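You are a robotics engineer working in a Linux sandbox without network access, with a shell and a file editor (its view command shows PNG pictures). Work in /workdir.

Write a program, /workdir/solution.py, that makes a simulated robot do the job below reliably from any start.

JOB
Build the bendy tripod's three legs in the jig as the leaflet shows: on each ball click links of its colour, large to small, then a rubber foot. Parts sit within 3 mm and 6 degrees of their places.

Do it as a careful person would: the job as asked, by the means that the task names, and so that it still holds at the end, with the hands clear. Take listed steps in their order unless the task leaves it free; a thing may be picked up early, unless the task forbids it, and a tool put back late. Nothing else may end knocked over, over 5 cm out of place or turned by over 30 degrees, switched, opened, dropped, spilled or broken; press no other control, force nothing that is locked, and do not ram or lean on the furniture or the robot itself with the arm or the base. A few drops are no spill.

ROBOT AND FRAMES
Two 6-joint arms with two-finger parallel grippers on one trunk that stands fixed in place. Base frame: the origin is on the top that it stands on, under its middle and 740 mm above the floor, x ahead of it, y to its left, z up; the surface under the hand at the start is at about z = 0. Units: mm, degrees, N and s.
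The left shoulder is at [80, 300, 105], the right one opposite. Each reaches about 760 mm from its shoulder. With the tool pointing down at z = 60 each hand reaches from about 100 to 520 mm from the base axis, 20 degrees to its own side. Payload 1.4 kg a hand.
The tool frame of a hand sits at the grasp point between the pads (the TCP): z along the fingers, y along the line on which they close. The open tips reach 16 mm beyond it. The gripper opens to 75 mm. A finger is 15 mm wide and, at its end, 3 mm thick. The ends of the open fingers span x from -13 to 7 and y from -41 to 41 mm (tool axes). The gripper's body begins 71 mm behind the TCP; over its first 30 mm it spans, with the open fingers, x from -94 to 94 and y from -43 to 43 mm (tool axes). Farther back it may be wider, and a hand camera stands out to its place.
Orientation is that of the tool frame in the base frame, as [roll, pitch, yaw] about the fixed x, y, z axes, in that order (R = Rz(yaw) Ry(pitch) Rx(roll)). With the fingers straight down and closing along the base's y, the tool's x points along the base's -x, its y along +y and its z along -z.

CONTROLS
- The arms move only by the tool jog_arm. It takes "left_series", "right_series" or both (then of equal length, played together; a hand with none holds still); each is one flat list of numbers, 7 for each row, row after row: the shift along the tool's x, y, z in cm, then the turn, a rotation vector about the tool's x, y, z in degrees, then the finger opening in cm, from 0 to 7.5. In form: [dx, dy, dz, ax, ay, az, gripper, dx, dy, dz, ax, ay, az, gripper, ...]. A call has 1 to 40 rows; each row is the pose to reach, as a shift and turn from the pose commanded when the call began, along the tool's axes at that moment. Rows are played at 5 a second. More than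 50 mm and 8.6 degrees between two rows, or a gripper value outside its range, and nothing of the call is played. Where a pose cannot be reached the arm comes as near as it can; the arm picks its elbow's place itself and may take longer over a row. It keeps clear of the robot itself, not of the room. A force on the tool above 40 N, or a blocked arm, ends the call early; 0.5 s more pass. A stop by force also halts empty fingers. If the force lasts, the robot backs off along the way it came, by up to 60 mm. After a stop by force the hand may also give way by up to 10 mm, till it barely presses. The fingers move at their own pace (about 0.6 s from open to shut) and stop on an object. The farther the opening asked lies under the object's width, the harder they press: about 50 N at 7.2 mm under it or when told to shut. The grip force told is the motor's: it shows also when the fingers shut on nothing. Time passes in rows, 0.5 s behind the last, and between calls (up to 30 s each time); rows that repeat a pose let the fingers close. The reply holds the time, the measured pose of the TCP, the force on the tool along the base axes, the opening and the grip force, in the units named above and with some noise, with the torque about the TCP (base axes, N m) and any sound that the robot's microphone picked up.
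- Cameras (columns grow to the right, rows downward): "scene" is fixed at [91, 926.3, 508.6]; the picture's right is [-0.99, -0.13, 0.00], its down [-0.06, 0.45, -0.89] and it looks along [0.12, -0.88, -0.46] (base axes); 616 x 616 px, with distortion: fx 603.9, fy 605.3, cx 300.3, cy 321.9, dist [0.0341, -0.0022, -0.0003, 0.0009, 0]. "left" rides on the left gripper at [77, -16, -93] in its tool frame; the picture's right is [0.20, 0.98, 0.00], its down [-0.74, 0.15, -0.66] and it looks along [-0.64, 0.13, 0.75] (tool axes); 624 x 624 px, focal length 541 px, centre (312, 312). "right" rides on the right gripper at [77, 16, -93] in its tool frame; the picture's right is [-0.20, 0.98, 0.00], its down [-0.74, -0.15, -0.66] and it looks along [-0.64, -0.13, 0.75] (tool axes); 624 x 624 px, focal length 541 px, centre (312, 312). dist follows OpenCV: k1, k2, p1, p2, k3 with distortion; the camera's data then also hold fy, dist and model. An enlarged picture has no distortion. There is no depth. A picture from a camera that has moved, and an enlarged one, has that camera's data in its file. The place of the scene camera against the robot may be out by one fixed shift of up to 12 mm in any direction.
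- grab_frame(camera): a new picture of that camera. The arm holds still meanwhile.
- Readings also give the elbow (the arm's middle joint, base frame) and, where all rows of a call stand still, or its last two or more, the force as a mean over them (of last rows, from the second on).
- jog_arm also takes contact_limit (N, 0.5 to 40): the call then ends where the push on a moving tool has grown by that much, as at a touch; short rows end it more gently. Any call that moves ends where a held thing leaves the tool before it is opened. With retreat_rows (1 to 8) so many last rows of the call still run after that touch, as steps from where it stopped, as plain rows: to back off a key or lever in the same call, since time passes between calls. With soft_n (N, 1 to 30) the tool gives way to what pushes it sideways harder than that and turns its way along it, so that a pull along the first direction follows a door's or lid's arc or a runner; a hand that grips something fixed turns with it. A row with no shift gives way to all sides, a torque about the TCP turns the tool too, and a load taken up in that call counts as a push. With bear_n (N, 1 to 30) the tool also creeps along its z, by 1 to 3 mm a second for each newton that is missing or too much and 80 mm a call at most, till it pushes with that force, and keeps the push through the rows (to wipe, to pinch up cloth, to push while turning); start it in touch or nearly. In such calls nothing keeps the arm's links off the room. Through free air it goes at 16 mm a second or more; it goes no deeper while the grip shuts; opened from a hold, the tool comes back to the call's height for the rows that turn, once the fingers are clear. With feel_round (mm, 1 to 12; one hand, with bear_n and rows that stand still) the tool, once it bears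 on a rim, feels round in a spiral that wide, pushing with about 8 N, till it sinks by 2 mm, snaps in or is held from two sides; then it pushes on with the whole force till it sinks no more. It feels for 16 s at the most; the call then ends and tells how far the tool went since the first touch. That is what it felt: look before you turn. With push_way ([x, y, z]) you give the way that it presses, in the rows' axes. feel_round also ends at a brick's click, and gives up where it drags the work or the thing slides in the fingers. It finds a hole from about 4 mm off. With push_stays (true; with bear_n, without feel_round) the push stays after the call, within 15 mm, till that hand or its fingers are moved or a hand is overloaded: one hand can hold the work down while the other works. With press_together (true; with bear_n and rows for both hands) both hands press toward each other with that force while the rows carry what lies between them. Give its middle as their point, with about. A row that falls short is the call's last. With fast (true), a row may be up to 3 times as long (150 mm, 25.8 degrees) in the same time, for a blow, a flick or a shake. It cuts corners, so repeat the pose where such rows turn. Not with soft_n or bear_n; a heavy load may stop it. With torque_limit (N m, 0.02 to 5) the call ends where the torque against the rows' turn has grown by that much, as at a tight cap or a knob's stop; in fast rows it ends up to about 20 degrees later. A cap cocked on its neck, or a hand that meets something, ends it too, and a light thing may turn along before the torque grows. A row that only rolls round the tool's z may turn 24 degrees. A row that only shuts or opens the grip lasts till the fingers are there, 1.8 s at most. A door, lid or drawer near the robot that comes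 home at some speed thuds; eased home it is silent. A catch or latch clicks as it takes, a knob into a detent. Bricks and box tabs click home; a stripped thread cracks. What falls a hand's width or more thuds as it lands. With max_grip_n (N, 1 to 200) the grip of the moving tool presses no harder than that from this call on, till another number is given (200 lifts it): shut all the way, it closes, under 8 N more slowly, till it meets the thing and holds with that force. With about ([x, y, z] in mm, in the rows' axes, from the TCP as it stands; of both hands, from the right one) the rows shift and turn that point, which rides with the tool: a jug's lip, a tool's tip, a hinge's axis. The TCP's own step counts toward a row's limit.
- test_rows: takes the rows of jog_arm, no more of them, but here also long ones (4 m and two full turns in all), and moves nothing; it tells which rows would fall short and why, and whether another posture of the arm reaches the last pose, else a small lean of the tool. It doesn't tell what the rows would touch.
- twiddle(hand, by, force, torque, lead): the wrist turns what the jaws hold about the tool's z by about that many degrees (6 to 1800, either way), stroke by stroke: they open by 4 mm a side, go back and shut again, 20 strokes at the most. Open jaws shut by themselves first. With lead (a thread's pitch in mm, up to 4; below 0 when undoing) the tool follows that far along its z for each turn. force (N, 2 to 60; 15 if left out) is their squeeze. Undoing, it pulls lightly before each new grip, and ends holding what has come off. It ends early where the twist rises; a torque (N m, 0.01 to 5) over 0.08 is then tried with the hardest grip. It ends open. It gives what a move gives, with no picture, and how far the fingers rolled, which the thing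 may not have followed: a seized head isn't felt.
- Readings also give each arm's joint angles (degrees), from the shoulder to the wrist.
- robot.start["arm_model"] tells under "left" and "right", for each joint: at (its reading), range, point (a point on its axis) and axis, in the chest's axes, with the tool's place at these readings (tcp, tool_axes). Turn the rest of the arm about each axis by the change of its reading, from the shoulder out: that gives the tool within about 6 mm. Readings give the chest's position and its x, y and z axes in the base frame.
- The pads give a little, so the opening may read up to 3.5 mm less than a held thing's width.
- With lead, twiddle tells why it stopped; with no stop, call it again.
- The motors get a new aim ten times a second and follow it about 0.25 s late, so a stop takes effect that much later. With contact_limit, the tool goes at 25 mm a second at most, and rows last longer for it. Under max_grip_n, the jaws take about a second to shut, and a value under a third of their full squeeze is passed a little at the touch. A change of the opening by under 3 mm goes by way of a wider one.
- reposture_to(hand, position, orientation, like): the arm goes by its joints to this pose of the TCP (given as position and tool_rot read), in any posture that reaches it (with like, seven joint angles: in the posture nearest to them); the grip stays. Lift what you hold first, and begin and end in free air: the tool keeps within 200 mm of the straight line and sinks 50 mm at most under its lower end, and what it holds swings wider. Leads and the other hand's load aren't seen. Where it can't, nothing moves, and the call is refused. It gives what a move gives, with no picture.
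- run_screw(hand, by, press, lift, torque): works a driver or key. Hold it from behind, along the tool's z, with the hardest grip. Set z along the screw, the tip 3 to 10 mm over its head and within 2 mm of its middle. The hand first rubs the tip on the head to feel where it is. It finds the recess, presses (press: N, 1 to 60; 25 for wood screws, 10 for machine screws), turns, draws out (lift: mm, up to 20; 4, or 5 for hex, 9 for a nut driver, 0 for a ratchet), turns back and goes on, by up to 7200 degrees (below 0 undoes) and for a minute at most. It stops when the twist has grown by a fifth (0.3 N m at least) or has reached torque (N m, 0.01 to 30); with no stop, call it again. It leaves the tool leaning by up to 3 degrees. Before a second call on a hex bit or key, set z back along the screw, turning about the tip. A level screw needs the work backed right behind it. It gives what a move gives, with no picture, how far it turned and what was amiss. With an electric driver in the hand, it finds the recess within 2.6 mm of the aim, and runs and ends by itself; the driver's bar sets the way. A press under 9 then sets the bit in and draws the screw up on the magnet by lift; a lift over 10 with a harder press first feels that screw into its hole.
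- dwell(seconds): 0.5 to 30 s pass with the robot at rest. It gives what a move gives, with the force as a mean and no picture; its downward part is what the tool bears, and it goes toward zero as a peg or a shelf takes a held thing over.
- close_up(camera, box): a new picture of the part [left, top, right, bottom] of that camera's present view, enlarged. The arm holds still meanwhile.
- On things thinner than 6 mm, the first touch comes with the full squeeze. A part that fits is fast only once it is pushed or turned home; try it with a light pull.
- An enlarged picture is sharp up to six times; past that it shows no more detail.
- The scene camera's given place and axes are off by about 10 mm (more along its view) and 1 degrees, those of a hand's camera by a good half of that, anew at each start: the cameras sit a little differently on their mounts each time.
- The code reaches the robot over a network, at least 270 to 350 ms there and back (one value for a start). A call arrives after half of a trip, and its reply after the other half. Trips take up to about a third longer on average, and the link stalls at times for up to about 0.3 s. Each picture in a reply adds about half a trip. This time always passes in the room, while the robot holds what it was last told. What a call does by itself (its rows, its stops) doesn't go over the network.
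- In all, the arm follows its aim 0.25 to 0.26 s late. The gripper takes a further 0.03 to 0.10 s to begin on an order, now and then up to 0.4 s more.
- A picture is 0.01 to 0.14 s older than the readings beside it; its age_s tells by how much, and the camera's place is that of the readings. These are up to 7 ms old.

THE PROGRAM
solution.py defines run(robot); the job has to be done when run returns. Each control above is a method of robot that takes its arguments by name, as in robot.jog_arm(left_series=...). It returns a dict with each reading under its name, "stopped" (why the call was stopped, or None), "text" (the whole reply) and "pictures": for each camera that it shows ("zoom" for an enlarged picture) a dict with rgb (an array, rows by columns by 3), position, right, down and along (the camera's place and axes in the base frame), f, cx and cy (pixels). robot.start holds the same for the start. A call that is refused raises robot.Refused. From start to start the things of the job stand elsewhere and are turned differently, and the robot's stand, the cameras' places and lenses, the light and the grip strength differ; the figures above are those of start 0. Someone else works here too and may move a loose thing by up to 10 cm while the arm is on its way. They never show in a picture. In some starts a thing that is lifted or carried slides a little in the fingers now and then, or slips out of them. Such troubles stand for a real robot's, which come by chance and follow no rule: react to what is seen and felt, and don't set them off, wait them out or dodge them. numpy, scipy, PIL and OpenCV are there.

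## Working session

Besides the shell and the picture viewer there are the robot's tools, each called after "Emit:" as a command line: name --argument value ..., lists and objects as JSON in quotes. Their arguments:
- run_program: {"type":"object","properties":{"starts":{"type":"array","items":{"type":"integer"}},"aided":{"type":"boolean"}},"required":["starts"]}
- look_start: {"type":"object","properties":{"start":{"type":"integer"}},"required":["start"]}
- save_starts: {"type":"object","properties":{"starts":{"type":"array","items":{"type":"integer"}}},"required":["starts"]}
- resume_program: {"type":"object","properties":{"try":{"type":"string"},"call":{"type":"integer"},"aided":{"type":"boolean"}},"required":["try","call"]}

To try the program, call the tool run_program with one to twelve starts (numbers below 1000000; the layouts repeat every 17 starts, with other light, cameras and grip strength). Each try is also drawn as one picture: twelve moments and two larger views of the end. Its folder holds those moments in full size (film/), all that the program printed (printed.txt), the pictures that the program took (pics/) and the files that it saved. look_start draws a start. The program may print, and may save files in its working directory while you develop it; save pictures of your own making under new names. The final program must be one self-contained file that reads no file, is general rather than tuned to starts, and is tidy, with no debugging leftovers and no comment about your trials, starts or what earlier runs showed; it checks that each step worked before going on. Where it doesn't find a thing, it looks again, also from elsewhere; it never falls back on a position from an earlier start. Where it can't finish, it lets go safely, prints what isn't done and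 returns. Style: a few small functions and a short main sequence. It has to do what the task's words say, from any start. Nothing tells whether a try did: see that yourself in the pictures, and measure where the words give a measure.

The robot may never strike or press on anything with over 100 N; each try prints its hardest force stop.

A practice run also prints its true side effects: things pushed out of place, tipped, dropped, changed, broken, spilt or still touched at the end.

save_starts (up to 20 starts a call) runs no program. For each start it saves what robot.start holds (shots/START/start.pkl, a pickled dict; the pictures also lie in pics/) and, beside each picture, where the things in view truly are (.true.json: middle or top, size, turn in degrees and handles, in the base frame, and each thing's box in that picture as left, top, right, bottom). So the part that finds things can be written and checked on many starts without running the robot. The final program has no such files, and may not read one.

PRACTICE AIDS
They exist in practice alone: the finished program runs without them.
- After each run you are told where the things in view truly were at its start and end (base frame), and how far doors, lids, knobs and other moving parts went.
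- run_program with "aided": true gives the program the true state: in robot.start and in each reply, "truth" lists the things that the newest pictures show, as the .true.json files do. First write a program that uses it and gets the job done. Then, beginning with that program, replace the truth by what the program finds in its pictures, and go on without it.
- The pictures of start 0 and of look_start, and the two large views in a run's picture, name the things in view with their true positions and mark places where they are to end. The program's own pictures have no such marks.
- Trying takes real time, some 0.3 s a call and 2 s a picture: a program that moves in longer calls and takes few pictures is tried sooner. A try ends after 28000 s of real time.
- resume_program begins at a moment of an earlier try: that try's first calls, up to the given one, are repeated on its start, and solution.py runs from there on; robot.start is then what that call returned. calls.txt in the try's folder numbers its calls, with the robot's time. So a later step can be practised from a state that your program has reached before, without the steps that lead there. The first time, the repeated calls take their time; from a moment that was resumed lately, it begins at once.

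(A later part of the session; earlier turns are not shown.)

```bash
cd /workdir && cat src/a_head.py src/b_vision.py
```

```text
"""Builds the bendy tripod's three legs: on each ball its three links, large to small, then a rubber foot.

The hand cameras survey the table and calibrate the arms on what they see. Each part is then
picked, measured in the fingers, lined up with its ball in one picture and pressed till it snaps.
Lengths are in mm, angles in degrees, places in the base frame.
"""
import copy
import functools
import itertools
from collections import Counter, namedtuple

import cv2
import numpy as np
from scipy.optimize import least_squares
from scipy.sparse.csgraph import dijkstra
from scipy.spatial.transform import Rotation

cv2.setNumThreads(1)

UP = np.array([0., 0., 1.])
KINDS = ('large', 'medium', 'small', 'foot')
STUD_TURN = {'orange': 0, 'teal': 120, 'white': 240}
STUD_RADIUS = 31.0
SEAT = {'stud': 0.0, 'large': 67.9, 'medium': 110.3, 'small': 148.4, 'foot': 182.7}

# Every piece is round: (radius, height) of its body's corners, and of the ball on top.
BODY = {'stud': [(16.0, 57.6), (16.5, 59.7)],
        'large': [(15.6, 0), (16.2, 1.5), (16.2, 16.3), (15.2, 20.5), (5.7, 36.6)],
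        'medium': [(13.7, 0), (14.3, 1.2), (14.3, 16.0), (13.5, 19.4), (5.1, 33.4)],
        'small': [(11.4, 0), (12.2, 1.0), (12.3, 16.0), (11.5, 20.0), (3.9, 31.3)],
        'foot': [(11.8, 0), (12.4, 1.8), (12.5, 13.4), (11.4, 21.8), (8.7, 26.5), (4.5, 29.2), (0.1, 29.8)]}
BALL = {'stud': (11.35, 70.8), 'large': (9.7, 45.3), 'medium': (8.2, 41.2), 'small': (6.85, 37.2)}
WIDTH = {'large': 32.0, 'medium': 28.0, 'small': 24.0, 'foot': 24.0}
WAIST = 11.0

Piece = namedtuple('Piece', 'kind colour base axis')


class Setback(Exception):
    """A step did not work; the message says why."""


class DeadEnd(Setback):
    """A setback that another go would meet again."""


# ---------------------------------------------------------------- geometry

def unit(v):
    return v / np.linalg.norm(v, axis=-1, keepdims=True)


def heading(azimuth):
    a = np.radians(azimuth)
    return np.stack([np.cos(a), np.sin(a), 0 * a], -1)


def azimuth_of(v):
    return np.degrees(np.arctan2(v[..., 1], v[..., 0]))


def wrapped(angle):
    return (angle + 180) % 360 - 180


def turned(rotvec):
    return Rotation.from_rotvec(rotvec, degrees=True).as_matrix()


def rotvec_of(matrix):
    return Rotation.from_matrix(matrix).as_rotvec(degrees=True)


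def leaning(azimuth, tilt):
    """Tool axes for fingers that point down and lean by tilt toward the azimuth."""
    angles = np.stack(np.broadcast_arrays(azimuth, 180 - np.asarray(tilt)), -1)
    return Rotation.from_euler('ZY', angles, degrees=True).as_matrix()


def carried(piece, shift, axes):
    return piece._replace(base=shift + axes @ piece.base, axis=axes @ piece.axis)


def middle(piece):
    return piece.base + piece.axis * (66 if piece.kind == 'stud' else 16)


def waist(piece):
    return piece.base + WAIST * piece.axis


def upright(piece):
    return piece.axis[2] > .8


def on_its_side(piece):
    return abs(piece.axis[2]) < .8


def lowest(piece):
    """Height of the piece's lowest point."""
    rise, level = piece.axis[2], np.hypot(*piece.axis[:2])
    radius, height = BALL.get(piece.kind, (0, 0))
    return piece.base[2] + min(height * rise - radius, *(h * rise - r * level for r, h in BODY[piece.kind]))


def resting(piece, spot, axis):
    """The piece on the table with its waist over a spot."""
    piece = piece._replace(base=spot * (1, 1, 0) - WAIST * axis, axis=axis)
    return piece._replace(base=piece.base - lowest(piece) * UP)


def lying(piece, spot, azimuth):
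    """The piece on its side, with its top toward the azimuth."""
    return resting(piece, spot, unit(heading(azimuth) - (.25 if piece.kind in BALL else 0) * UP))


def settled(piece):
    """A piece that was seen on the table, in the exact posture in which it can rest there."""
    if on_its_side(piece):
        return lying(piece, waist(piece), azimuth_of(piece.axis))
    return resting(piece, waist(piece), np.sign(piece.axis[2]) * UP)


def name(piece):
    return 'rubber foot' if piece.kind == 'foot' else f'{piece.kind} {piece.colour} link'


# ---------------------------------------------------------------- the arms

UPPER_ARM, FOREARM, WRIST, TOOL = 264.05, 252.2, 74.0, np.array([44., 0., 165.])
LOWEST, HIGHEST = np.array([-130, -80, 42, -85, -82, -114]), np.array([130, 110, 168, 85, 82, 114])
# Outline of a finger: tool z, x of its back edge, thickness. Its front edge lies at x = 6.
FINGER = np.array([(16, -7, 3), (8, -13, 4), (0, -20, 5.5), (-8, -27, 7), (-14, -33, 9.5), (-20, -38, 12),
                   (-27, -44, 14), (-34, -49, 16), (-42, -55, 18.5), (-52, -74, 21), (-62, -94, 24)])
# An arm's errors: joint zeros, sag, the camera's shift and turn on its mount, the TCP's shift at the start.
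ERROR_USUAL = np.repeat([0, .4, 0], [6, 4, 9])
ERROR_SIZE = np.repeat([.9, 3., .25, 6., .5, 2.5], [3, 3, 4, 3, 3, 3])


def forward(foot, q):
    """TCP, tool axes and the places of shoulder, elbow and both wrist joints, for rows of joint angles."""
    out = heading(q[..., 0])
    pitch = q[..., 1:4].sum(-1) - 180
    joints = [foot + 20 * out + 105 * UP]
    for length, lean in ((UPPER_ARM, q[..., 1]), (FOREARM, q[..., 1] + q[..., 2] - 13.75), (WRIST, pitch + 180)):
        lean = np.radians(lean)[..., None]
        joints.append(joints[-1] + length * (np.sin(lean) * out + np.cos(lean) * UP))
    swing = Rotation.from_euler('ZYX', np.stack([q[..., 0], pitch, q[..., 4]], -1), degrees=True).as_matrix()
    axes = swing @ leaning(-q[..., 5], 0)
    return joints[-1] + axes @ TOOL, axes, joints


def inverse(foot, tcp, axes):
    """Joint angles for rows of tool poses; NaN where a pose is too far away."""
    wrist = tcp - axes @ TOOL - foot
    swing = azimuth_of(wrist)
    out, side = heading(swing), heading(swing + 90)
    x, z = axes[..., 0], axes[..., 2]
    pitch = np.arctan2(-(z * out).sum(-1), -z[..., 2])
    r = (wrist * out).sum(-1) - 20 + WRIST * np.sin(pitch)
    h = wrist[..., 2] - 105 + WRIST * np.cos(pitch)
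    span = np.hypot(r, h)
    with np.errstate(invalid='ignore'):
        upper = np.arctan2(r, h) - np.arccos((UPPER_ARM ** 2 + span ** 2 - FOREARM ** 2) / (2 * UPPER_ARM * span))
    fore = np.degrees(np.arctan2(r - UPPER_ARM * np.sin(upper), h - UPPER_ARM * np.cos(upper))) % 360 + 13.75
    level = unit(np.cross(side, z))
    roll = np.arctan2((np.cross(level, x) * z).sum(-1), (level * x).sum(-1))
    upper, pitch, bend, roll = np.degrees([upper, pitch, np.arcsin((z * side).sum(-1)), roll])
    return np.stack([swing, upper, fore - upper, 180 + pitch - fore, bend, roll], -1)


def joint_error(q, errors):
    """How far the joints truly stand from their readings: wrong zeros, and sag under the arm's weight."""
    upper, fore, hand, bend = np.sin(np.radians([q[..., 1], q[..., 1] + q[..., 2] - 13.75,
                                                 q[..., 1:4].sum(-1), q[..., 4]]))
    sag = np.stack([0 * upper, (upper + fore) * errors[6], fore * errors[7], hand * errors[8],
                    bend * errors[9], 0 * upper], -1)
    return errors[:6] + sag


def given_camera(picture):
    axes = np.transpose([picture['right'], picture['down'], picture['along']])
    return np.array(picture['position']), Rotation.from_matrix(axes).as_matrix()


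class Arm:
    """One arm with its gripper and camera. Poses and joint angles are true ones, unless called read."""

    def __init__(self, robot, side):
        self.robot, self.side = robot, side
        self.sign = 1 if side == 'left' else -1
        self.foot = np.array([60., 300. * self.sign, 0.])
        self.parked = self.mirrored((35, -28, 102, 80, 0, 0))
        self.opening, self.held, self.sounds, self.stops = 75., None, [], 0
        self.fingertips, self.table_tone = [], None
        self.note(robot.start)
        self.start_q = self.read_q
        self.set_errors(ERROR_USUAL)
        (tcp, axes), (place, turn) = self.read_pose, given_camera(robot.start['pictures'][side])
        self.given_mount = axes.T @ (place - tcp), axes.T @ turn

    def mirrored(self, q):
        """This arm's joint angles for a posture of the left arm."""
        return np.array(q, float) * (self.sign, 1, 1, 1, self.sign, self.sign)

    def heard(self, sound):
        return any(sound in line for line in self.sounds)

    def note(self, reply):
        self.read_pose = (np.array(reply[self.side + '_position']),
                          Rotation.from_euler('xyz', reply[self.side + '_tool_rot'], degrees=True).as_matrix())
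        self.width, self.at_limit = reply[self.side + '_gripper_width'], 'out of reach' in reply['text']
        self.sounds += [line for line in reply['text'].splitlines() if line.startswith('heard')]

    @property
    def read_q(self):
        return inverse(self.foot, *self.read_pose)

    @property
    def q(self):
        return self.read_q + joint_error(self.read_q, self.errors)

    @property
    def pose(self):
        return forward(self.base, self.q)[:2]

    def set_errors(self, errors):
        self.errors, self.base = errors, self.base_for(errors)

    def base_for(self, errors):
        """Where the arm's foot must be taken to stand: the readings are nearly right at the start pose."""
        read, true = forward(self.foot, np.array([self.start_q, self.start_q + errors[:6]]))[0]
        return self.foot + read - true + errors[16:19]

    def reading_at(self, q):
        return q - joint_error(q - self.errors[:6], self.errors)

    def leeway(self, q):
        """How far the joints stay from their ends."""
        read = self.reading_at(q)
        return np.nan_to_num(np.minimum(read - LOWEST, HIGHEST - read).min(-1), nan=-1)

    def joints_for(self, tcp, axes):
        q = inverse(self.base, tcp, axes)
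        if np.isnan(q).any():
            raise Setback(f'a pose is too far for the {self.side} arm')
        return q

    def mount(self, errors):
        return self.given_mount[0] + errors[10:13], turned(errors[13:16]) @ self.given_mount[1]

    def camera(self, read_q, errors):
        tcp, axes, _ = forward(self.base_for(errors), read_q + joint_error(read_q, errors))
        place, turn = self.mount(errors)
        return tcp + axes @ place, axes @ turn

    def look(self):
        picture = self.robot.grab_frame(camera=self.side)['pictures'][self.side]
        place, turn = given_camera(picture)
        axes = turn @ self.given_mount[1].T
        self.read_pose = place - axes @ self.given_mount[0], axes
        return View(self, picture)

    def jog(self, rows):
        """Sends rows of shift and turn along the tool's axes; returns why they were stopped, if they were."""
        series = [float(v) for row in rows for v in (*row[:3] / 10, *row[3:], self.opening / 10)]
        try:
            reply = self.robot.jog_arm(**{self.side + '_series': series})
        except self.robot.Refused as refusal:
            raise Setback(f'a move was refused: {refusal}')
        self.note(reply)
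        return reply['stopped']

    def play(self, rows):
        """Jogs, and makes sure that nothing stopped the arm or left its fingers."""
        stopped = self.jog(rows)
        if self.held and (stopped or self.width < WIDTH[self.held.kind] - 3):
            self.note(self.robot.dwell(seconds=1))
            if self.width < 5:
                lost, self.held = self.held, None
                self.jog(np.outer((-3, -6), np.r_[UP, 0, 0, 0]))  # the robot cuts the first move after a loss short
                raise Setback(f'the {name(lost)} slipped out')
        if stopped:
            self.stops += 1
            raise Setback(f'the {self.side} arm was stopped: {stopped}')

    def follow(self, path, pace=1.):
        """Moves along a dense path of joint angles that begins where the arm is."""
        tcps, axes, _ = forward(self.foot, self.reading_at(path))
        steps = np.maximum(np.linalg.norm(np.diff(tcps, axis=0), axis=1) / 36,
                           np.linalg.norm(rotvec_of(axes[1:] @ axes[:-1].transpose(0, 2, 1)), axis=1) / 6.2)
        done = np.cumsum(steps) / pace
        count = int(done[-1]) + 1
        marks = np.searchsorted(done, np.linspace(0, done[-1], count + 1)[1:]) + 1
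        for part in np.array_split(marks, (count + 24) // 25):
            tcp, now = self.read_pose
            self.play(np.c_[(tcps[part] - tcp) @ now, rotvec_of(now.T @ axes[part])])

    def swing_to(self, q):
        self.follow(np.linspace(self.q, q, 300))

    def slide_to(self, tcp, axes, within=None, pace=.5):
        """Moves the tool in a straight line; with a tolerance, corrects till it has truly got there."""
        lead = np.zeros(3)
        for gain in (1, .8, .7, .6, .6, .6):
            here, now = self.pose
            share = np.linspace(0, gain, 100)[:, None]
            line = here + share * (tcp - here)
            self.follow(self.joints_for(line, turned(share * rotvec_of(axes @ now.T)) @ now), pace)
            here, now = self.pose
            lead += line[-1] - here
            if np.linalg.norm(lead) > 14:
                if not self.at_limit:
                    self.nudge(-lead)
                raise Setback(f'the {self.side} arm was held up')
            miss = max(np.linalg.norm((tcp - here) * (1, 1, .7)), np.linalg.norm(rotvec_of(axes @ now.T)))
            if within is None or miss < within:
                return
        if miss > within + 3:
            raise Setback(f'the {self.side} arm fell short')

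    def nudge(self, shift):
        count = int(np.linalg.norm(shift) / 15) + 1
        self.play(np.linspace(np.zeros(6), np.r_[shift @ self.pose[1], 0, 0, 0], count + 1)[1:])

    def set_fingers(self, opening):
        self.opening = opening
        self.play(np.zeros((2, 6)))


# ---------------------------------------------------------------- seeing

RING = heading(np.arange(0., 360., 5.))[:, :2]
Fit = namedtuple('Fit', 'pieces support shown')


def ramp(x, none, full):
    return np.clip((x - none) / (full - none), 0, 1).astype(np.float32)


def cover(mask, corners, margin=2):
    polygon = cv2.convexHull(np.clip(corners, -3000, 3000).round().astype(np.int32))
    cv2.fillConvexPoly(mask, polygon, 1)
    cv2.polylines(mask, [polygon], True, 1, 2 * margin)


class Photo:
    """A hand camera's pixels. Their layers are large, so only those of the latest photos are kept."""

    def __init__(self, arm, rgb):
        self.arm, self.rgb = arm, rgb

    @functools.lru_cache(maxsize=2)
    def layers(self):
        """The smoothed picture, its fine detail, and how much each pixel has of each colour, judged by the table's."""
        image = cv2.GaussianBlur(self.rgb.astype(np.float32), (0, 0), .8)
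        log = np.log(image + 6)
        red, green, blue = cv2.split(log)
        tone = np.dstack([red - green, blue - green, green])
        if self.arm.table_tone is None:
            greenish = tone[(abs(tone[..., 0] + .12) < .18) & (green > 4.2)]
            self.arm.table_tone = np.median(greenish[abs(greenish[:, 0] - np.percentile(greenish[:, 0], 30)) < .03], 0)
        tone = tone - self.arm.table_tone
        some = tone[::4, ::4]
        near = (abs(some) < (.06, .1, 1)).all(2)
        red, blue, light = cv2.split(tone - np.median(some[near], 0) if near.mean() > .05 else tone)
        table = ramp(abs(red), .08, .05) * ramp(abs(blue), .13, .08) * ramp(light, -1.2, -.9)
        orange, teal = ramp(red, .5, .75), ramp(red, -.15, -.4)
        bright = np.maximum(ramp(light, -.5, -.3), ramp(blue, .12, .08) * ramp(light, -1.2, -.9))
        return {'image': image, 'detail': log - cv2.GaussianBlur(log, (0, 0), 3),
                'table': table, 'orange': orange, 'teal': teal, 'grey': 1 - table - orange - teal,
                'white': ramp(red, .05, .1) * ramp(red, .4, .28) * ramp(blue, -.25, -.12) * bright,
                'black': ramp(light, -1.1, -1.5) * ramp(abs(red - .1), .45, .3),
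                'disc': ramp(light, -.2, -.4) * ramp(abs(red - .15), .3, .2) * (1 - table)}


class View:
    """A photo, with the place from which it was taken and a mask of what it cannot show."""

    def __init__(self, arm, picture):
        self.arm, self.read_q, self.width, self.photo = arm, arm.read_q, arm.width, Photo(arm, picture['rgb'])
        self.focal, self.centre = picture['f'], np.array([picture['cx'], picture['cy']]) - .5
        self.aim()

    def layer(self, which):
        return self.photo.layers()[which]

    def probe(self, which, pixels):
        """A layer's values at a row or a table of pixels."""
        values = cv2.remap(self.layer(which), pixels.astype(np.float32).reshape(len(pixels), -1, 2), None,
                           cv2.INTER_LINEAR, borderMode=cv2.BORDER_REPLICATE)
        return values if pixels.ndim == 3 else values[:, 0]

    def aim(self):
        """Places the camera by the arm's present calibration, and masks what the hand hides."""
        self.place, self.axes = self.arm.camera(self.read_q, self.arm.errors)
        self.blind = np.zeros(self.photo.rgb.shape[:2], np.uint8)
        hand = self.from_tool()
        for sign, section in itertools.product((-1, 1), (FINGER[:4], FINGER[3:9], FINGER[8:])):
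            cover(self.blind, hand.project(np.array([(x, sign * (self.width / 2 + y), z) for z, back, thick in section
                                                     for x in (back, 6) for y in (0, thick)])), 3)
        cover(self.blind, hand.project(np.array(list(itertools.product((-94, 7), (-70, 70), (-62, -80))))), 3)
        return self

    def from_tool(self):
        """The same picture in the tool's frame, for what is between the fingers."""
        view = copy.copy(self)
        view.place, view.axes = self.arm.mount(self.arm.errors)
        view.blind = np.zeros_like(self.blind)
        return view

    def hide(self, pieces):
        """The same picture with these pieces masked."""
        view = copy.copy(self)
        view.blind = self.blind.copy()
        for piece in pieces:
            if (middle(piece) - self.place) @ self.axes[:, 2] > 40:
                for polygon in outline(self, piece)[2]:
                    cover(view.blind, polygon, 3)
        return view

    def project(self, points):
        seen = (points - self.place) @ self.axes
        return self.centre + self.focal * seen[..., :2] / np.maximum(seen[..., 2:], 1)

    def scale(self, point):
        return self.focal / max((point - self.place) @ self.axes[:, 2], 1)

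    def at_height(self, pixel, z):
        ray = self.axes @ np.r_[(pixel - self.centre) / self.focal, 1]
        return self.place + ray * (z - self.place[2]) / min(ray[2], -1e-3)

    def shows(self, pixels, blind=None):
        blind = self.blind if blind is None else blind
        column, row = np.clip(pixels, 0, len(blind) - 1).astype(int).T
        return ((pixels > 4) & (pixels < len(blind) - 5)).all(-1) & (blind[row, column] == 0)


def across(axis):
    """Two unit vectors at right angles to the axis and to each other."""
    return np.linalg.svd(axis[None])[2][1:]


def silhouette(view, points):
    """Evenly spread points on the edge of a convex body's picture, their outward normals and the corners."""
    pixels = view.project(points)
    order = cv2.convexHull(pixels.astype(np.float32), returnPoints=False)[:, 0]
    order = np.r_[order, order[0]]
    sides = np.diff(pixels[order], axis=0)
    along = np.r_[0, np.cumsum(np.hypot(*sides.T) + 1e-9)]
    marks = np.linspace(1e-10, along[-1], int(np.clip(along[-1] / 3, 12, 120)), endpoint=False)
    normals = unit(sides[np.searchsorted(along, marks) - 1, ::-1] * (1, -1) + 1e-9)
    return np.transpose([np.interp(marks, along, c) for c in points[order].T]), normals, pixels[order]


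def outline(view, piece):
    ring = RING @ across(piece.axis)
    shapes = [silhouette(view, np.vstack([piece.base + h * piece.axis + r * ring for r, h in BODY[piece.kind]]))]
    if piece.kind not in BALL:
        return shapes[0][0], shapes[0][1], [shapes[0][2]]
    radius, height = BALL[piece.kind]
    sight = piece.base + height * piece.axis - view.place
    nearer = min(radius ** 2 / (sight @ sight), .9)
    shapes.append(silhouette(view, view.place + (1 - nearer) * sight
                             + radius * np.sqrt(1 - nearer) * RING @ across(unit(sight))))
    outer = [(view.project(mine[0]) @ other[1].T - (view.project(other[0]) * other[1]).sum(1)).max(1) > 2
             for mine, other in (shapes, shapes[::-1])]
    points, normals = (np.vstack([shape[i][keep] for shape, keep in zip(shapes, outer)]) for i in (0, 1))
    return points, normals, [shape[2] for shape in shapes]


def in_front(view, piece, others):
    distance = np.linalg.norm(middle(piece) - view.place)
    return [other for other in others if np.linalg.norm(middle(other) - view.place) < distance]


def visible_outlines(view, pieces):
    """For each piece the points and normals of its outline that nothing hides, and which share of it they are."""
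    blind, result = view.blind.copy(), [None] * len(pieces)
    for i in np.argsort([np.linalg.norm(middle(piece) - view.place) for piece in pieces]):
        points, normals, polygons = outline(view, pieces[i])
        seen = view.shows(view.project(points), blind)
        result[i] = points[seen], normals[seen], seen.sum() / max(len(seen), 1)
        for polygon in polygons:
            cover(blind, polygon)
    return result


def edge_likeness(view, colour, pixels, normals):
    step = np.linalg.norm(view.probe('detail', pixels + normals) - view.probe('detail', pixels - normals), axis=-1)
    inner, outer = (view.probe(colour, pixels + side * normals) for side in (-2.5, 2.5))
    return step / (step + .08) * np.maximum(.4 + inner - .7 * outer, .15)


def edge_offsets(view, colour, pixels, normals, reach):
    """How far along each normal the likeliest edge lies, and how good an edge it is."""
    offsets = np.arange(-reach - 1.5, reach + 1.6, .5)
    line = pixels[:, None] + offsets[:, None] * normals[:, None]
    values = view.probe('image', line)
    slope = np.linalg.norm(values[:, 4:] - values[:, :-4], axis=2)
    before, here, after = slope[:, :-2], slope[:, 1:-1], slope[:, 2:]
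    likeness = edge_likeness(view, colour, line[:, 3:-3], normals[:, None]) * (here >= np.maximum(before, after))
    best = np.arange(len(pixels)), (likeness * (1 - .5 * (offsets[3:-3] / reach) ** 2)).argmax(1)
    peak = .25 * (before - after)[best] / np.minimum((before + after - 2 * here)[best], -1e-6)
    return offsets[3:-3][best[1]] + np.clip(peak, -.25, .25), likeness[best]


def best_shift(view, pieces, pivot, search):
    """The shift across the line of sight, of at most search, that puts most of the outlines on edges."""
    scale = view.scale(pivot)
    steps = np.linspace(-1, 1, 2 * int(min(search * scale / 2, 20)) + 3) * search * scale
    shifts = np.array(list(itertools.product(steps, steps)))
    score = -1e-6 * np.hypot(*shifts.T)
    for piece, (points, normals, _) in zip(pieces, visible_outlines(view, pieces)):
        if len(points):
            score += edge_likeness(view, piece.colour, view.project(points[::2])[:, None] + shifts,
                                   normals[::2, None]).sum(0)
    return view.axes[:, :2] @ shifts[score.argmax()] / scale


def fit(view, pieces, spread, search=0., play=2.):
    """Moves the pieces, as one body, till their outlines lie on the picture's edges.

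    spread is the likely error of their pose (three shifts, three turns), search how far off it may be
    at worst, play how far an outline may still be from its edge after the search.
    """
    pivot = np.mean([middle(piece) for piece in pieces], 0)
    stiffness = 1 / np.square(spread)
    x = np.r_[best_shift(view, pieces, pivot, search) if search else np.zeros(3), 0, 0, 0]
    fine = max(1.5, .7 * view.scale(pivot))
    for reach in np.geomspace(np.clip(play * view.scale(pivot), 1.5 * fine, 20), fine + .5, 5).round():
        turn = turned(x[3:])
        moved = [carried(piece, pivot + x[:3] - turn @ pivot, turn) for piece in pieces]
        outlines = visible_outlines(view, moved)
        edges = [edge_offsets(view, piece.colour, view.project(points), normals, reach) if len(points) else ([], [])
                 for piece, (points, normals, _) in zip(moved, outlines)]
        points, normals = (np.vstack([o[i] for o in outlines]) for i in (0, 1))
        offsets, likeness = (np.concatenate([e[i] for e in edges]) for i in (0, 1))
        seen = (points - view.place) @ view.axes
        pull = np.c_[normals, -(normals * seen[:, :2]).sum(1) / seen[:, 2]] @ view.axes.T * view.focal / seen[:, 2:]
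        slopes = np.c_[pull, np.radians(np.cross(points - pivot - x[:3], pull))]
        step = np.zeros(6)
        for _ in range(4):
            weight = ramp(likeness, .03, .3) / (1 + ((offsets - slopes @ step) / (reach / 4)) ** 2)
            step = np.linalg.solve(slopes.T * weight @ slopes + np.diag(stiffness),
                                   slopes.T @ (weight * offsets) - stiffness * x)
        x = x + step
    turn = turned(x[3:])
    return Fit([carried(piece, pivot + x[:3] - turn @ pivot, turn) for piece in pieces],
               [(ramp(np.array(good), .05, .2) * ramp(np.abs(off), fine, fine / 2)).sum() / max(len(off), 1) for off, good in edges],
               [o[2] for o in outlines])


def filled(view, piece):
    """How well the picture shows the piece's colour just inside its outline."""
    points, normals, _ = visible_outlines(view, [piece])[0]
    inside = view.project(points) - 2.5 * view.scale(middle(piece)) * normals
    return view.probe(piece.colour, inside).mean()


def blobs(view):
    """The round patches of a part's size: colour, pixel, and whether the table or the head's disc surrounds them."""
    found = []
    for colour in (*STUD_TURN, 'black'):
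        mask = cv2.morphologyEx((view.layer(colour) > .5).astype(np.uint8), cv2.MORPH_CLOSE, np.ones((3, 3)))
        _, labels, sizes, _ = cv2.connectedComponentsWithStats(1 - mask, connectivity=4)
        mask[sizes[labels, cv2.CC_STAT_AREA] < 250] = 1
        depth = cv2.distanceTransform(mask & (1 - view.blind), cv2.DIST_L2, 5)
        rows, columns = np.nonzero((depth > 5) & (depth == cv2.dilate(depth, np.ones((15, 15)))))
        taken = []
        for radius, *pixel in sorted(zip(depth[rows, columns], columns, rows), reverse=True):
            if any(np.hypot(*(other - pixel)) < 1.5 * size for other, size in taken):
                continue
            pixel = np.array(pixel)
            taken.append((pixel, radius))
            place = view.at_height(pixel, 13)
            around = pixel + (1.25 * radius + 4) * RING
            around = around[view.shows(around)]
            if 7 < radius / view.scale(place) < 22 and np.linalg.norm(place - view.place) < 800 and len(around) > 30:
                found += [(colour, pixel, ground) for ground in ('table', 'disc')
                          if view.probe(ground, around).mean() > .35]
    return found


def postures(view, pixel, piece, fallen):
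    """The piece standing where a pixel shows it and, if it may have fallen, upside down and on its side."""
    yield piece._replace(base=view.at_height(pixel, middle(piece)[2] - 3) * (1, 1, 0))
    if fallen:
        inverted = resting(piece, piece.base, -UP)
        yield resting(piece, view.at_height(pixel, waist(inverted)[2] - 2), -UP)
        for azimuth in range(0, 360, 30):
            yield lying(piece, view.at_height(pixel, WIDTH[piece.kind] / 2), azimuth)


def freedom(piece, shift, lift):
    """The likely errors in the pose of a piece that rests on the table."""
    return (shift, shift, lift, *((1, 1, 12) if on_its_side(piece) else (.3, .3, .3)))


def find_pieces(view, fallen=()):
    """The parts and the studs in a picture, with scores; fallen names the kinds and colours that need not stand."""
    found = []
    for colour, pixel, ground in blobs(view):
        kinds = {'table': KINDS[:3], 'disc': ('stud',)} if colour != 'black' else {'table': ('foot',), 'disc': ()}
        guesses = []
        for kind in kinds[ground]:
            for guess in postures(view, pixel, Piece(kind, colour, np.zeros(3), UP), (kind, colour) in fallen):
                (piece,), (support,), (shown,) = fit(view, [guess], freedom(guess, 30, 6), search=7, play=3)
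                if shown > .55 and filled(view, piece) > .6:
                    lift = piece.base[2] - guess.base[2]
                    guesses.append((support - .3 * (1 - shown) - (lift / 35) ** 2 - .03 * (not upright(piece)), piece))
        found += [max(guesses, key=lambda guess: guess[0])] if guesses else []
    return [(score, piece) for score, piece in found if score > .55]


def find_fingertips(views):
    """Pairs of a fingertip's place on the tool and its direction from the camera, from pictures with one opening."""
    hand = views[0].from_tool()
    steady = np.percentile([cv2.GaussianBlur(view.photo.rgb.mean(2, np.float32), (0, 0), .8) for view in views], 75, axis=0)
    pairs = []
    for sign in (-1, 1) if hand.width > 20 else (0,):
        tip = np.array([5.5, sign * (hand.width / 2 + 1.2), 15.3])
        left, top = np.maximum(hand.project(tip).astype(int) - 70, 0)
        window = steady[top:top + 150, left:left + 140]
        dark = (window < np.percentile(window, [5, 70]).mean()).astype(np.uint8)
        _, labels, sizes, _ = cv2.connectedComponentsWithStats(dark)
        rows, columns = np.nonzero(labels == 1 + sizes[1:, cv2.CC_STAT_AREA].argmax())
        pixel = np.array([left + columns[rows < rows.min() + 3].mean(), top + rows.min() - .5])
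        pairs.append((tip, (pixel - hand.centre) / hand.focal))
    return pairs
```

```bash
cd /workdir && cat src/c_bench.py src/d_plan.py
```

```text
# ---------------------------------------------------------------- what stands on the table

Sighting = namedtuple('Sighting', 'arm read_q seen blur')
# Each piece as upright posts that enclose it: height of the top, radius.
POSTS = {'stud': [(60, 16.5), (82, 11.5)], 'large': [(27, 16.5), (55, 11)], 'medium': [(26, 14.5), (49.5, 9.5)],
         'small': [(25, 12.5), (44, 8)], 'foot': [(30, 12.5)]}
CELL, MAP_CORNER, MAP_SIZE = 4., np.array([-100., -700., 0.]), (225, 350)
MAP_POINTS = MAP_CORNER + CELL * np.stack([*np.indices(MAP_SIZE), np.zeros(MAP_SIZE)], -1)


class Mark:
    """A piece and the sightings of it. Once the piece has gone from there, the mark only serves the calibration.

    trust is 1 for what the survey saw, and less for what only single pictures have shown since.
    """

    def __init__(self, piece, sightings, trust=1.):
        self.piece, self.sightings, self.trust = piece, sightings, trust
        self.there, self.failed = True, []

    def as_shown_in(self, view):
        """The piece where a view has sighted it, or else where it is thought to be."""
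        seen = [view.place + view.axes @ s.seen for s in self.sightings if s.read_q is view.read_q]
        return self.piece._replace(base=self.piece.base + (seen[0] - middle(self.piece) if seen else 0))


def sighting(view, piece):
    """Where a camera saw a piece, in the camera's own frame; one of unknown kind is placed only roughly."""
    seen = (middle(piece) - view.place) @ view.axes
    sideways = (.5 if piece.kind else 2.5) + .003 * seen[2]
    return Sighting(view.arm, view.read_q, seen, (sideways, sideways, seen[2] * (.025 if piece.kind else 9)))


def offset(view, expected, seen):
    """How far from where it is expected a piece was seen, beyond what one picture leaves open."""
    off, sight = middle(seen) - middle(expected), middle(seen) - view.place
    distance = np.linalg.norm(sight)
    return max(abs(off @ unit(sight)) - .08 * distance, np.linalg.norm(np.cross(off, unit(sight))) - .015 * distance)


def vacant(view, piece):
    """Whether the picture shows, from near enough, bare table where the piece should be."""
    scale = view.scale(middle(piece))
    pixels = view.project(middle(piece)) + scale * np.vstack([4 * RING, 10 * RING])
    return scale > 1.2 and view.shows(pixels).all() and view.probe('table', pixels).mean() > .9


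def calibrate(arms, marks):
    """Adjusts the arms' errors and the marks' places so that they best explain all sightings."""
    size = len(ERROR_SIZE)
    middles = np.array([middle(mark.piece) for mark in marks])
    rows = [[(i, *s[1:]) for i, mark in enumerate(marks) for s in mark.sightings if s.arm is arm] for arm in arms]
    rows = [[np.array(column) for column in zip(*row)] for row in rows]

    def misfit(x):
        places = middles + np.pad(x[2 * size:].reshape(-1, 2), ((0, 0), (0, 1)))
        parts = []
        for arm, errors, row in zip(arms, x[:2 * size].reshape(2, size), rows):
            if row:
                index, read_q, seen, blur = row
                place, axes = arm.camera(read_q, errors)
                expected = np.einsum('ni,nij->nj', places[index] - place, axes)
                off = (np.c_[expected[:, :2] * seen[:, 2:] / expected[:, 2:], expected[:, 2]] - seen) / blur
                parts.append(off / (1 + (off ** 2).sum(1, keepdims=True) / 9) ** .3)
            place, axes = arm.mount(errors)
            for tip, direction in arm.fingertips:
                seen = (tip - place) @ axes
                parts.append((seen[:2] - direction * seen[2]) / .25)
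            parts.append((errors - ERROR_USUAL) / ERROR_SIZE)
        return np.concatenate([part.ravel() for part in parts] + [x[2 * size:] / 100])

    x = least_squares(misfit, np.r_[arms[0].errors, arms[1].errors, np.zeros(2 * len(marks))], ftol=1e-3).x
    for arm, errors in zip(arms, x[:2 * size].reshape(2, size)):
        arm.set_errors(errors)
    for mark, shift in zip(marks, x[2 * size:].reshape(-1, 2)):
        mark.piece = mark.piece._replace(base=mark.piece.base + [*shift, 0])


def landmarks(found, gate):
    """Groups finds (score, piece, view) of one kind and colour that lie together; the best supported come first."""
    marks = []
    while found:
        groups = [[b for b in found if b[1][:2] == a[1][:2] and np.hypot(*(a[1].base - b[1].base)[:2]) < gate]
                  for a in found]
        group = max(groups, key=lambda group: sum(score for score, _, _ in group))
        piece = group[0][1]._replace(base=np.median([p.base for _, p, _ in group], 0) * (1, 1, 0), axis=UP)
        marks.append(Mark(piece, [sighting(view, seen) for _, seen, view in group]))
        found = [b for b in found if not any(b is member for member in group)
                 and (b[1].colour != piece.colour or np.hypot(*(b[1].base - piece.base)[:2]) > 20)]
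    return marks


def calibrate_roughly(arms, views):
    """Makes the patches of colour that the views show fall together on the table."""
    patches = [(view, colour, pixel) for view in views for colour, pixel, ground in blobs(view) if ground == 'table']
    for gate in (70, 40, 20):
        for view in views:
            view.aim()
        found = [(1, Piece(None, colour, view.at_height(pixel, 16) * (1, 1, 0), UP), view) for view, colour, pixel in patches]
        calibrate(arms, [mark for mark in landmarks(found, gate) if len(mark.sightings) > 1])


def table_map(views):
    """For each cell of the table's plane: 1 where the table was seen, -1 where only something else, 0 if unseen."""
    points = MAP_POINTS.reshape(-1, 3)
    seen, bare = np.zeros((2, len(points)), bool)
    for view in views:
        pixels = view.project(points)
        shown = view.shows(pixels) & (np.linalg.norm(points - view.place, axis=1) < 900)
        seen |= shown
        bare |= shown & (view.probe('table', pixels.reshape(*MAP_SIZE, 2)).ravel() > .5)
    return (2. * bare - seen).reshape(MAP_SIZE).astype(np.float32)


def find_leaflet(ground):
    """Middle of the leaflet's lower edge and the azimuth in which it leans back."""
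    offsets = CELL * (np.indices((131, 131)) - 65).transpose(1, 2, 0)
    best = -np.inf, None, None
    for azimuth in np.arange(-70., 71., 2.):
        behind, along = offsets @ heading(azimuth)[:2], abs(offsets @ heading(azimuth + 90)[:2])
        pattern = (abs(behind) < 32) * np.where(behind < 0, along < 240, 4. * (along < 240) - 5. * (along < 210))
        score = cv2.filter2D(ground, -1, pattern.astype(np.float32), borderType=cv2.BORDER_CONSTANT)
        cell = np.unravel_index(score.argmax(), score.shape)
        best = max(best, (score[cell], MAP_POINTS[cell], azimuth), key=lambda entry: entry[0])
    return best[1:]


def find_wall(ground, lean):
    """The normal and the distance of the table's edge behind the leaflet, where a wall may rise."""
    normals = heading(lean + np.arange(-15, 16))
    depths = MAP_POINTS[cv2.erode((ground > 0).astype(np.uint8), np.ones((7, 7))) > 0] @ normals.T
    best = (depths > depths.max(0) - 12).sum(0).argmax()
    return normals[best], depths[:, best].max()


def head_pose(studs):
    """Centre of the head, and the azimuth of its orange stud, from two or three studs."""
    places = np.array([complex(*stud.base[:2]) for stud in studs])
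    model = STUD_RADIUS * np.exp(1j * np.radians([STUD_TURN[stud.colour] for stud in studs]))
    turn = np.angle(((places - places.mean()) * (model - model.mean()).conj()).sum())
    centre = places.mean() - model.mean() * np.exp(1j * turn)
    return np.array([centre.real, centre.imag, 0]), np.degrees(turn)


def posts(piece):
    """Upright posts that enclose a piece: x, y, height of the top, radius."""
    if upright(piece):
        return [(*(piece.base + h * UP), r) for h, r in POSTS[piece.kind]]
    return [(*(piece.base + max(h - 13, 11) * piece.axis + (r + 2) * UP), r + 3) for h, r in POSTS[piece.kind]]


def beyond(*gaps):
    """Distance to a convex body, from how far a point lies beyond each of its faces."""
    return np.sqrt(sum(np.maximum(gap, 0) ** 2 for gap in gaps))


class Bench:
    """What is known of the table: the head with what is built on it, the loose parts and the leaflet."""

    def __init__(self, robot):
        self.arms = [Arm(robot, 'left'), Arm(robot, 'right')]
        self.marks, self.studs = [], []
        self.built = dict.fromkeys(STUD_TURN, 0)
        self.ground = self.leaflet = self.wall = None
        self.searches = Counter()

    @property
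    def head(self):
        return head_pose([mark.piece for mark in self.studs])

    def other(self, arm):
        return self.arms[arm is self.arms[0]]

    def loose(self, kind=None, colour=None):
        return [mark for mark in self.marks if mark.there and (kind is None or mark.piece[:2] == (kind, colour))]

    def needed(self, kind, colour):
        """How many such parts the legs still lack."""
        return sum(self.built[leg] <= KINDS.index(kind) for leg in STUD_TURN if colour in (leg, 'black'))

    def likeliest(self, kind, colour):
        return sorted(self.loose(kind, colour), key=lambda mark: -mark.trust)[:self.needed(kind, colour)]

    def accounted_for(self, kind, colour, trust=0.):
        """Whether all parts of this sort are known with that much trust."""
        return sum(mark.trust >= trust for mark in self.loose(kind, colour)) >= self.needed(kind, colour)

    def seat(self, leg, kind):
        """The piece of this kind as it is to sit on a leg."""
        centre, turn = self.head
        base = centre + STUD_RADIUS * heading(turn + STUD_TURN[leg]) + SEAT[kind] * UP
        return Piece(kind, 'black' if kind == 'foot' else leg, base, UP)

    def leg(self, leg):
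        return [self.seat(leg, kind) for kind in ('stud', *KINDS[:self.built[leg]])]

    def legs(self):
        return [piece for leg in STUD_TURN for piece in self.leg(leg)]

    def fixed_distance(self, points):
        """How far points are from the jig, its brackets, the head, the leaflet, the wall and the robot's post."""
        height = points[..., 2]
        (centre, turn), (edge, lean), (normal, depth) = self.head, self.leaflet, self.wall
        u, v = ((points - centre) @ heading(turn + quarter) for quarter in (0, 90))
        behind, along = ((points - edge) @ heading(lean + quarter) for quarter in (0, 90))
        return np.min([beyond(abs(u) - 53, abs(v) - 53, height - 46), beyond(abs(u) - 12, abs(v) - 73, height - 4),
                       beyond(np.hypot(u, v) - 49, height - 58),
                       beyond(abs(along) - 210, .45 * height - .89 * behind, height - 265, behind - 193),
                       beyond(depth - points @ normal),
                       beyond(np.hypot(points[..., 0], points[..., 1]) - np.where(height < 85, 60, 35))], 0)

    def distance(self, points, spare=None):
        """How far points are from everything on the table, but for what stands at the place spare."""
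        standing = [post for piece in self.legs() + [mark.piece for mark in self.loose()]
                    if spare is None or np.hypot(*(waist(piece) - spare)[:2]) > 12 for post in posts(piece)]
        nearest = self.fixed_distance(points)
        x, y, z = np.moveaxis(points, -1, 0).copy()
        for post_x, post_y, top, radius in standing:
            nearest = np.minimum(nearest, beyond(np.hypot(x - post_x, y - post_y) - radius, z - top))
        return nearest

    def plausible(self, piece):
        """Whether a loose part can be there."""
        spot = waist(piece) * (1, 1, 0)
        around = self.ground[np.linalg.norm(MAP_POINTS - spot, axis=2) < 30]
        return self.fixed_distance(spot) > 6 and (around > 0).any()

    def calibrate(self):
        calibrate(self.arms, [mark for mark in self.marks + self.studs if mark.sightings])

    def map_table(self, views):
        self.ground = table_map([view.aim() for view in views])
        self.leaflet = find_leaflet(self.ground)
        self.wall = find_wall(self.ground, self.leaflet[1])

    def take_stock(self, views):
        """Calibrates the arms on the views and finds the head, the leaflet and the parts; false if there is no head."""
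        for arm, shut in itertools.product(self.arms, (True, False)):
            arm.fingertips += find_fingertips([view for view in views if view.arm is arm and (view.width < 20) == shut])
        calibrate_roughly(self.arms, views)
        marks = landmarks([(*find, view) for view in views for find in find_pieces(view.aim())], 18)
        studs = [[mark for mark in marks if mark.piece[:2] == ('stud', colour)] for colour in STUD_TURN]
        heads = [head for count in (3, 2) for some in itertools.combinations(studs, count) for head in itertools.product(*some)
                 if all(abs(np.linalg.norm(a.piece.base - b.piece.base) - 54) < 7 for a, b in itertools.combinations(head, 2))]
        if not heads:
            return False
        self.studs = list(max(heads, key=lambda head: sum(len(mark.sightings) for mark in head)))
        self.map_table(views)
        for mark in marks:
            kind, colour = mark.piece[:2]
            if kind != 'stud' and self.plausible(mark.piece) and len(self.loose(kind, colour)) < self.needed(kind, colour):
                self.marks.append(mark)
        self.calibrate()
        self.map_table(views)
        return True

    def see_parts(self, view):
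        """Brings the loose parts up to date with a view; tells whether any has been moved."""
        known = self.loose()
        for mark in known:
            mark.there = not vacant(view, mark.piece)
        sorts = {self.seat(leg, kind)[:2] for leg in STUD_TURN for kind in KINDS}
        disturbed = {sort for sort in sorts if not self.accounted_for(*sort, trust=1)}
        for score, piece in find_pieces(view.hide(self.legs()), disturbed):
            distance = np.linalg.norm(piece.base - view.place)
            if piece.kind == 'stud' or not self.needed(*piece[:2]) or not self.plausible(piece):
                continue
            trust = score - distance / 3000
            offsets = {mark: offset(view, mark.piece, piece) for mark in self.loose() if mark.piece.colour == piece.colour}
            near = [mark for mark in sorted(offsets, key=offsets.get) if offsets[mark] < 21]
            same = [mark for mark in near if mark.piece.kind == piece.kind and mark.piece.axis @ piece.axis > .94
                    and (mark.trust >= trust or offsets[mark] < 9)]
            if same:
                same[0].sightings.append(sighting(view, piece))
                same[0].trust = max(same[0].trust, trust)
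            elif score > .72 and distance < 700 and all(mark.trust < trust for mark in near):
                for mark in near:
                    mark.there = False
                self.marks.append(Mark(settled(piece), [sighting(view, piece)], trust))
        return self.loose() != known
# ---------------------------------------------------------------- planning

Approach = namedtuple('Approach', 'cost azimuth away')
TILTS = (-40, -32, -22, -12, 0, 12, 17, 22, 27, 32, 38, 45)
PICK_SLACK, RELEASE_SLACK = 18, 11          # how much wider than a part the fingers open
GRIP = np.array([-1., 0., 11.])             # where a part's waist sits between the fingers
HOVER = 32                                  # height over its seat at which a part is lined up
SELF_RIGHTING = 24                          # a part let go with less lean than this falls onto its base


def hand_spheres(arm, opening, held):
    """The hand, and what it holds, as rows of x, y, z and radius in the tool's frame."""
    fingers = [(x, sign * (opening / 2 + y), z, 0) for z, back, thick in FINGER for sign in (-1, 1)
               for y, count in ((0, 2), (thick, 2 + int((6 - back) / 12))) for x in np.linspace(back, 6, count)]
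    body = [(x, y, -83, 14) for x in np.linspace(-82, -5, 5) for y in (-29, -10, 10, 29)]
    motor = [(-44, 0, z, 31) for z in (-110, -140, -170, -195)]
    camera = np.linspace((89, -18 * arm.sign, -105, 19), (-15, 0, -128, 6), 7)
    load = [(*(held.base + h * held.axis), WIDTH[held.kind] / 2) for h in (12, 30)] if held else []
    return np.array([*fingers, *body, *motor, *camera, *load], float)


def link_spheres(q, joints):
    """Centres of spheres of radius 42 that enclose the arm's links, from the shoulder out."""
    shoulder, elbow, wrist, cross = joints
    motor = cross + 50 * unit(np.cross(cross - wrist, heading(q[..., 0] + 90)))
    return np.moveaxis([*np.linspace(shoulder, elbow, 7), *np.linspace(elbow, wrist, 7), cross, motor], 0, -2)


def own_clearance(arm, q, opening):
    """How much farther than the robot insists on the hand stays from the foot, shoulder and upper arm that carry it."""
    tcp, axes, (shoulder, elbow, _, _) = forward(arm.foot, arm.reading_at(q))
    spheres = np.array([(81, -19 * arm.sign, -110, 16), (-31, 0, -171, 60)]
                       + [(-3, sign * (opening / 2 + y), z, 10) for sign in (-1, 1) for y, z in ((30, -62), (15, -5))])
    hand = tcp[:, None] + spheres[:, :3] @ axes.transpose(0, 2, 1)
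    plate = arm.foot + np.linspace((0, -90, 20), (0, 90, 20), 5)[:, None] + 0 * shoulder
    own = np.concatenate([np.linspace(shoulder, plate[2], 4)[:-1], np.linspace(shoulder, elbow, 12)[1:], plate])
    gaps = np.linalg.norm(hand - own[:, :, None], axis=3) - np.r_[50, [43] * 18][:, None, None]
    return gaps.min(0) - spheres[:, 3]


def clearance(bench, arm, q, opening, held=None, spare=None, floor=-99):
    """For rows of joint angles, how near the arm comes to the things, to the other, parked arm and to itself."""
    tcp, axes, joints = forward(arm.base, q)
    spheres = hand_spheres(arm, opening, held)
    hand, radius = tcp[:, None] + spheres[:, :3] @ axes.transpose(0, 2, 1), spheres[:, 3]
    links, height = link_spheres(q, joints), hand[..., 2] - radius
    other = bench.other(arm)
    other_tcp, _, other_joints = forward(other.base, other.parked)
    others = np.vstack([link_spheres(other.parked, other_joints), np.linspace(other_tcp, other_joints[3], 4),
                        other.foot + np.outer((20, 70), UP)])
    gaps = [bench.distance(hand, spare) - radius, bench.distance(links) - 42, height - floor,
            height[:, spheres[:, 2] < -40], own_clearance(arm, q, opening) + 1,
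            np.linalg.norm(np.hstack([hand[:, ::4], links])[:, :, None] - others, axis=3).min(2) - 85]
    return np.hstack(gaps).min(1)


def approach(bench, arm, point, tilt, opening, azimuths=None):
    """The best azimuth and way out for fingers round a waist at this point; its cost is infinite if there is none."""
    best, raised = Approach(np.inf, None, None), point[2] > 50
    straight = azimuth_of(point - arm.base)
    azimuths = straight + np.arange(-105, 106, 7.5) if azimuths is None else azimuths
    axes = leaning(azimuths, tilt)
    for rank, away in enumerate((-68 * axes[:, :, 2], 30 * UP - 44 * heading(azimuths))[:1 + raised]):
        stops = (point - axes @ GRIP)[:, None] + np.stack([0 * away, away / 4, away / 2, away,
                                                           0 * away + (HOVER if raised else 20) * UP], 1)
        q = inverse(arm.base, stops, axes[:, None])
        leeway = arm.leeway(q).min(1)
        usable = np.flatnonzero(leeway > 0)
        if len(usable):
            room = clearance(bench, arm, q[usable].reshape(-1, 6), opening, spare=point).reshape(-1, 5).min(1)
            lens = stops[usable, 4] + axes[usable] @ arm.given_mount[0]
            sight = bench.distance(np.linspace(lens, point - 6 * UP, 16)[:-2], point).min(0)
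            cost = (np.where(room < 3, np.inf, (np.maximum(15 - room, 0) / 4) ** 2) + np.maximum(12 - sight, 0) / 4
                    + np.maximum(4 - leeway[usable], 0) / 2 + (wrapped(azimuths[usable] - straight) / 50) ** 2 + rank / 2)
            if cost.min() < best.cost:
                best = Approach(cost.min(), azimuths[usable[cost.argmin()]], away[usable[cost.argmin()]])
    return best


def taking(bench, arm, piece, tilt):
    """A part on its side is taken along its axis, or a little askew."""
    opening = WIDTH[piece.kind] + PICK_SLACK
    if not on_its_side(piece):
        return approach(bench, arm, waist(piece), tilt, opening)
    square, askew = (approach(bench, arm, waist(piece), tilt, opening, azimuth_of(piece.axis) + np.array(turns))
                     for turns in ([0, 180], [-18, 18, 162, 198]))
    return square if square.cost <= askew.cost + 4 else askew._replace(cost=askew.cost + 4)


def leaving(bench, arm, piece, tilt, azimuths=None):
    return approach(bench, arm, waist(piece), tilt, WIDTH[piece.kind] + RELEASE_SLACK, azimuths)


def grip_tilt(held):
    """The tool's tilt at which a held piece stands upright."""
    return np.degrees(np.arctan2(-held.axis[0], -held.axis[2]))


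def grasped(piece, azimuth, tilt):
    """The piece in the frame of a tool that has taken it with this azimuth and tilt."""
    axis = unit(piece.axis @ leaning(azimuth, tilt) * (1, 0, 1))
    return piece._replace(base=GRIP - WAIST * axis, axis=axis)


def release_tilt(held):
    """The tool's tilt for putting a held piece down: so that it stands if that can be done, else so that it lies."""
    tilt = grip_tilt(held)
    nearest = np.clip(tilt, TILTS[0], TILTS[-1])
    return nearest if abs(tilt - nearest) < SELF_RIGHTING else np.clip(tilt - 95 * np.sign(tilt), TILTS[0], TILTS[-1])


def ways_to_take(bench, marks, arms, tilts=TILTS):
    """The cost of taking each marked part with each arm and tilt; a moderate lean is best, for one that stands."""
    costs = {}
    for way in itertools.product(marks, arms, tilts):
        mark, arm, tilt = way
        plan = taking(bench, arm, mark.piece, tilt)
        if plan.cost < np.inf:
            held = grasped(mark.piece, plan.azimuth, tilt)
            awkward = abs(tilt - 22) / 12 if upright(mark.piece) else abs(grip_tilt(held) - release_tilt(held)) / 5
            costs[way] = plan.cost + awkward + 8 * mark.failed.count((arm, tilt))
    return costs


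def ways_to_mount(bench, seat):
    """The cost of bringing a part to its seat with each arm and tilt, even if the grip turns out a little askew."""
    return {(arm, tilt): max(leaving(bench, arm, seat, tilt + askew).cost for askew in (-2, 2))
            for arm in bench.arms for tilt in TILTS}


def in_the_way(bench, wanted):
    """The loose parts round a wanted one, if it could be taken without them."""
    emptied = copy.copy(bench)
    emptied.marks = [wanted]
    if not ways_to_take(emptied, [wanted], bench.arms):
        return []
    return [mark for mark in bench.loose() if np.linalg.norm(mark.piece.base - wanted.piece.base) < 130]


def put_on_table(held, spot, azimuth):
    """A held piece as it comes to rest when let go over a spot."""
    lean = grip_tilt(held) - release_tilt(held)
    return resting(held, spot, UP) if abs(lean) < SELF_RIGHTING else lying(held, spot, azimuth + 180 * (lean < 0))


def free_spot(bench, arm, taker, next_tilt):
    """A roomy place for the held piece, and the approach to it, so that the taker can go on with the next tilt.

    A piece that cannot be stood up yet is laid so that it can at the next go.
    """
    held, tilt = arm.held, release_tilt(arm.held)
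    stands = abs(grip_tilt(held) - tilt) < SELF_RIGHTING
    taker, next_tilt = (taker, next_tilt) if stands else (arm, TILTS[-1])
    bare = cv2.distanceTransform((bench.ground > 0).astype(np.uint8), cv2.DIST_L2, 5) * CELL
    spots = MAP_POINTS[::6, ::6][bare[::6, ::6] > 35]
    spots = spots[bench.distance(spots) > 45]
    merit = np.minimum(bench.distance(spots), 90) - .03 * np.linalg.norm(spots - arm.pose[0], axis=1)
    for each, lean in ((arm, tilt), (taker, next_tilt)):
        merit -= .4 * np.maximum(abs(np.linalg.norm(spots - each.base, axis=1) - 275 - 2.2 * lean) - 60, 0)
    options = []
    for rank, spot in enumerate(spots[np.argsort(-merit)[:80]]):
        if options and min(options)[0] < rank / 4:
            break
        for azimuths in [None] if stands else azimuth_of(spot - arm.base) + np.array([[-95], [-60], [0], [60], [95]]):
            plan = leaving(bench, arm, put_on_table(held, spot, 0), tilt, azimuths)
            if plan.cost < np.inf:
                onward = ways_to_take(bench, [Mark(put_on_table(held, spot, plan.azimuth), [])], [taker], [next_tilt])
                options.append((plan.cost + min(onward.values(), default=40) + rank / 10, len(options), spot, plan))
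    if not options:
        raise Setback(f'there is no free place for the {name(held)}')
    return min(options)[2:]


def route(bench, arm, goal):
    """Joint angles to pass through on the way to the goal, well clear of everything."""
    def room(q):
        return clearance(bench, arm, q, max(arm.width, arm.opening), arm.held, floor=42)

    azimuth, radius, height = np.array(list(itertools.product(range(-100, 101, 20), (150, 220, 300, 380), (110, 175, 240))), float).T
    nodes = inverse(arm.base, arm.base + radius[:, None] * heading(azimuth) + height[:, None] * UP, leaning(azimuth, 25))
    nodes = nodes[arm.leeway(nodes) > 0]
    nodes = np.vstack([arm.q, goal, nodes[room(nodes) > 25]])
    tcps = forward(arm.base, nodes)[0]
    length = np.linalg.norm(tcps - tcps[:, None], axis=2) + np.linalg.norm(nodes - nodes[:, None], axis=2) + 60
    cost, known, least = length.copy(), set(), min(4, room(nodes[:2]).min() - 1)
    while True:
        previous = dijkstra(cost, indices=0, return_predecessors=True)[1]
        if previous[1] < 0:
            raise Setback(f'the {arm.side} arm finds no free way')
        path = [1]
        while path[0] != 0:
            path.insert(0, previous[path[0]])
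        unknown = set(zip(path, path[1:])) - known
        if not unknown:
            return nodes[path[1:]]
        for a, b in unknown:
            gaps = room(np.linspace(nodes[a], nodes[b], int(length[a, b] / 18)))
            cost[a, b] *= np.inf if gaps.min() < least else 1 + .04 * np.mean(np.maximum(25 - gaps, 0) ** 2)
        known |= unknown
```

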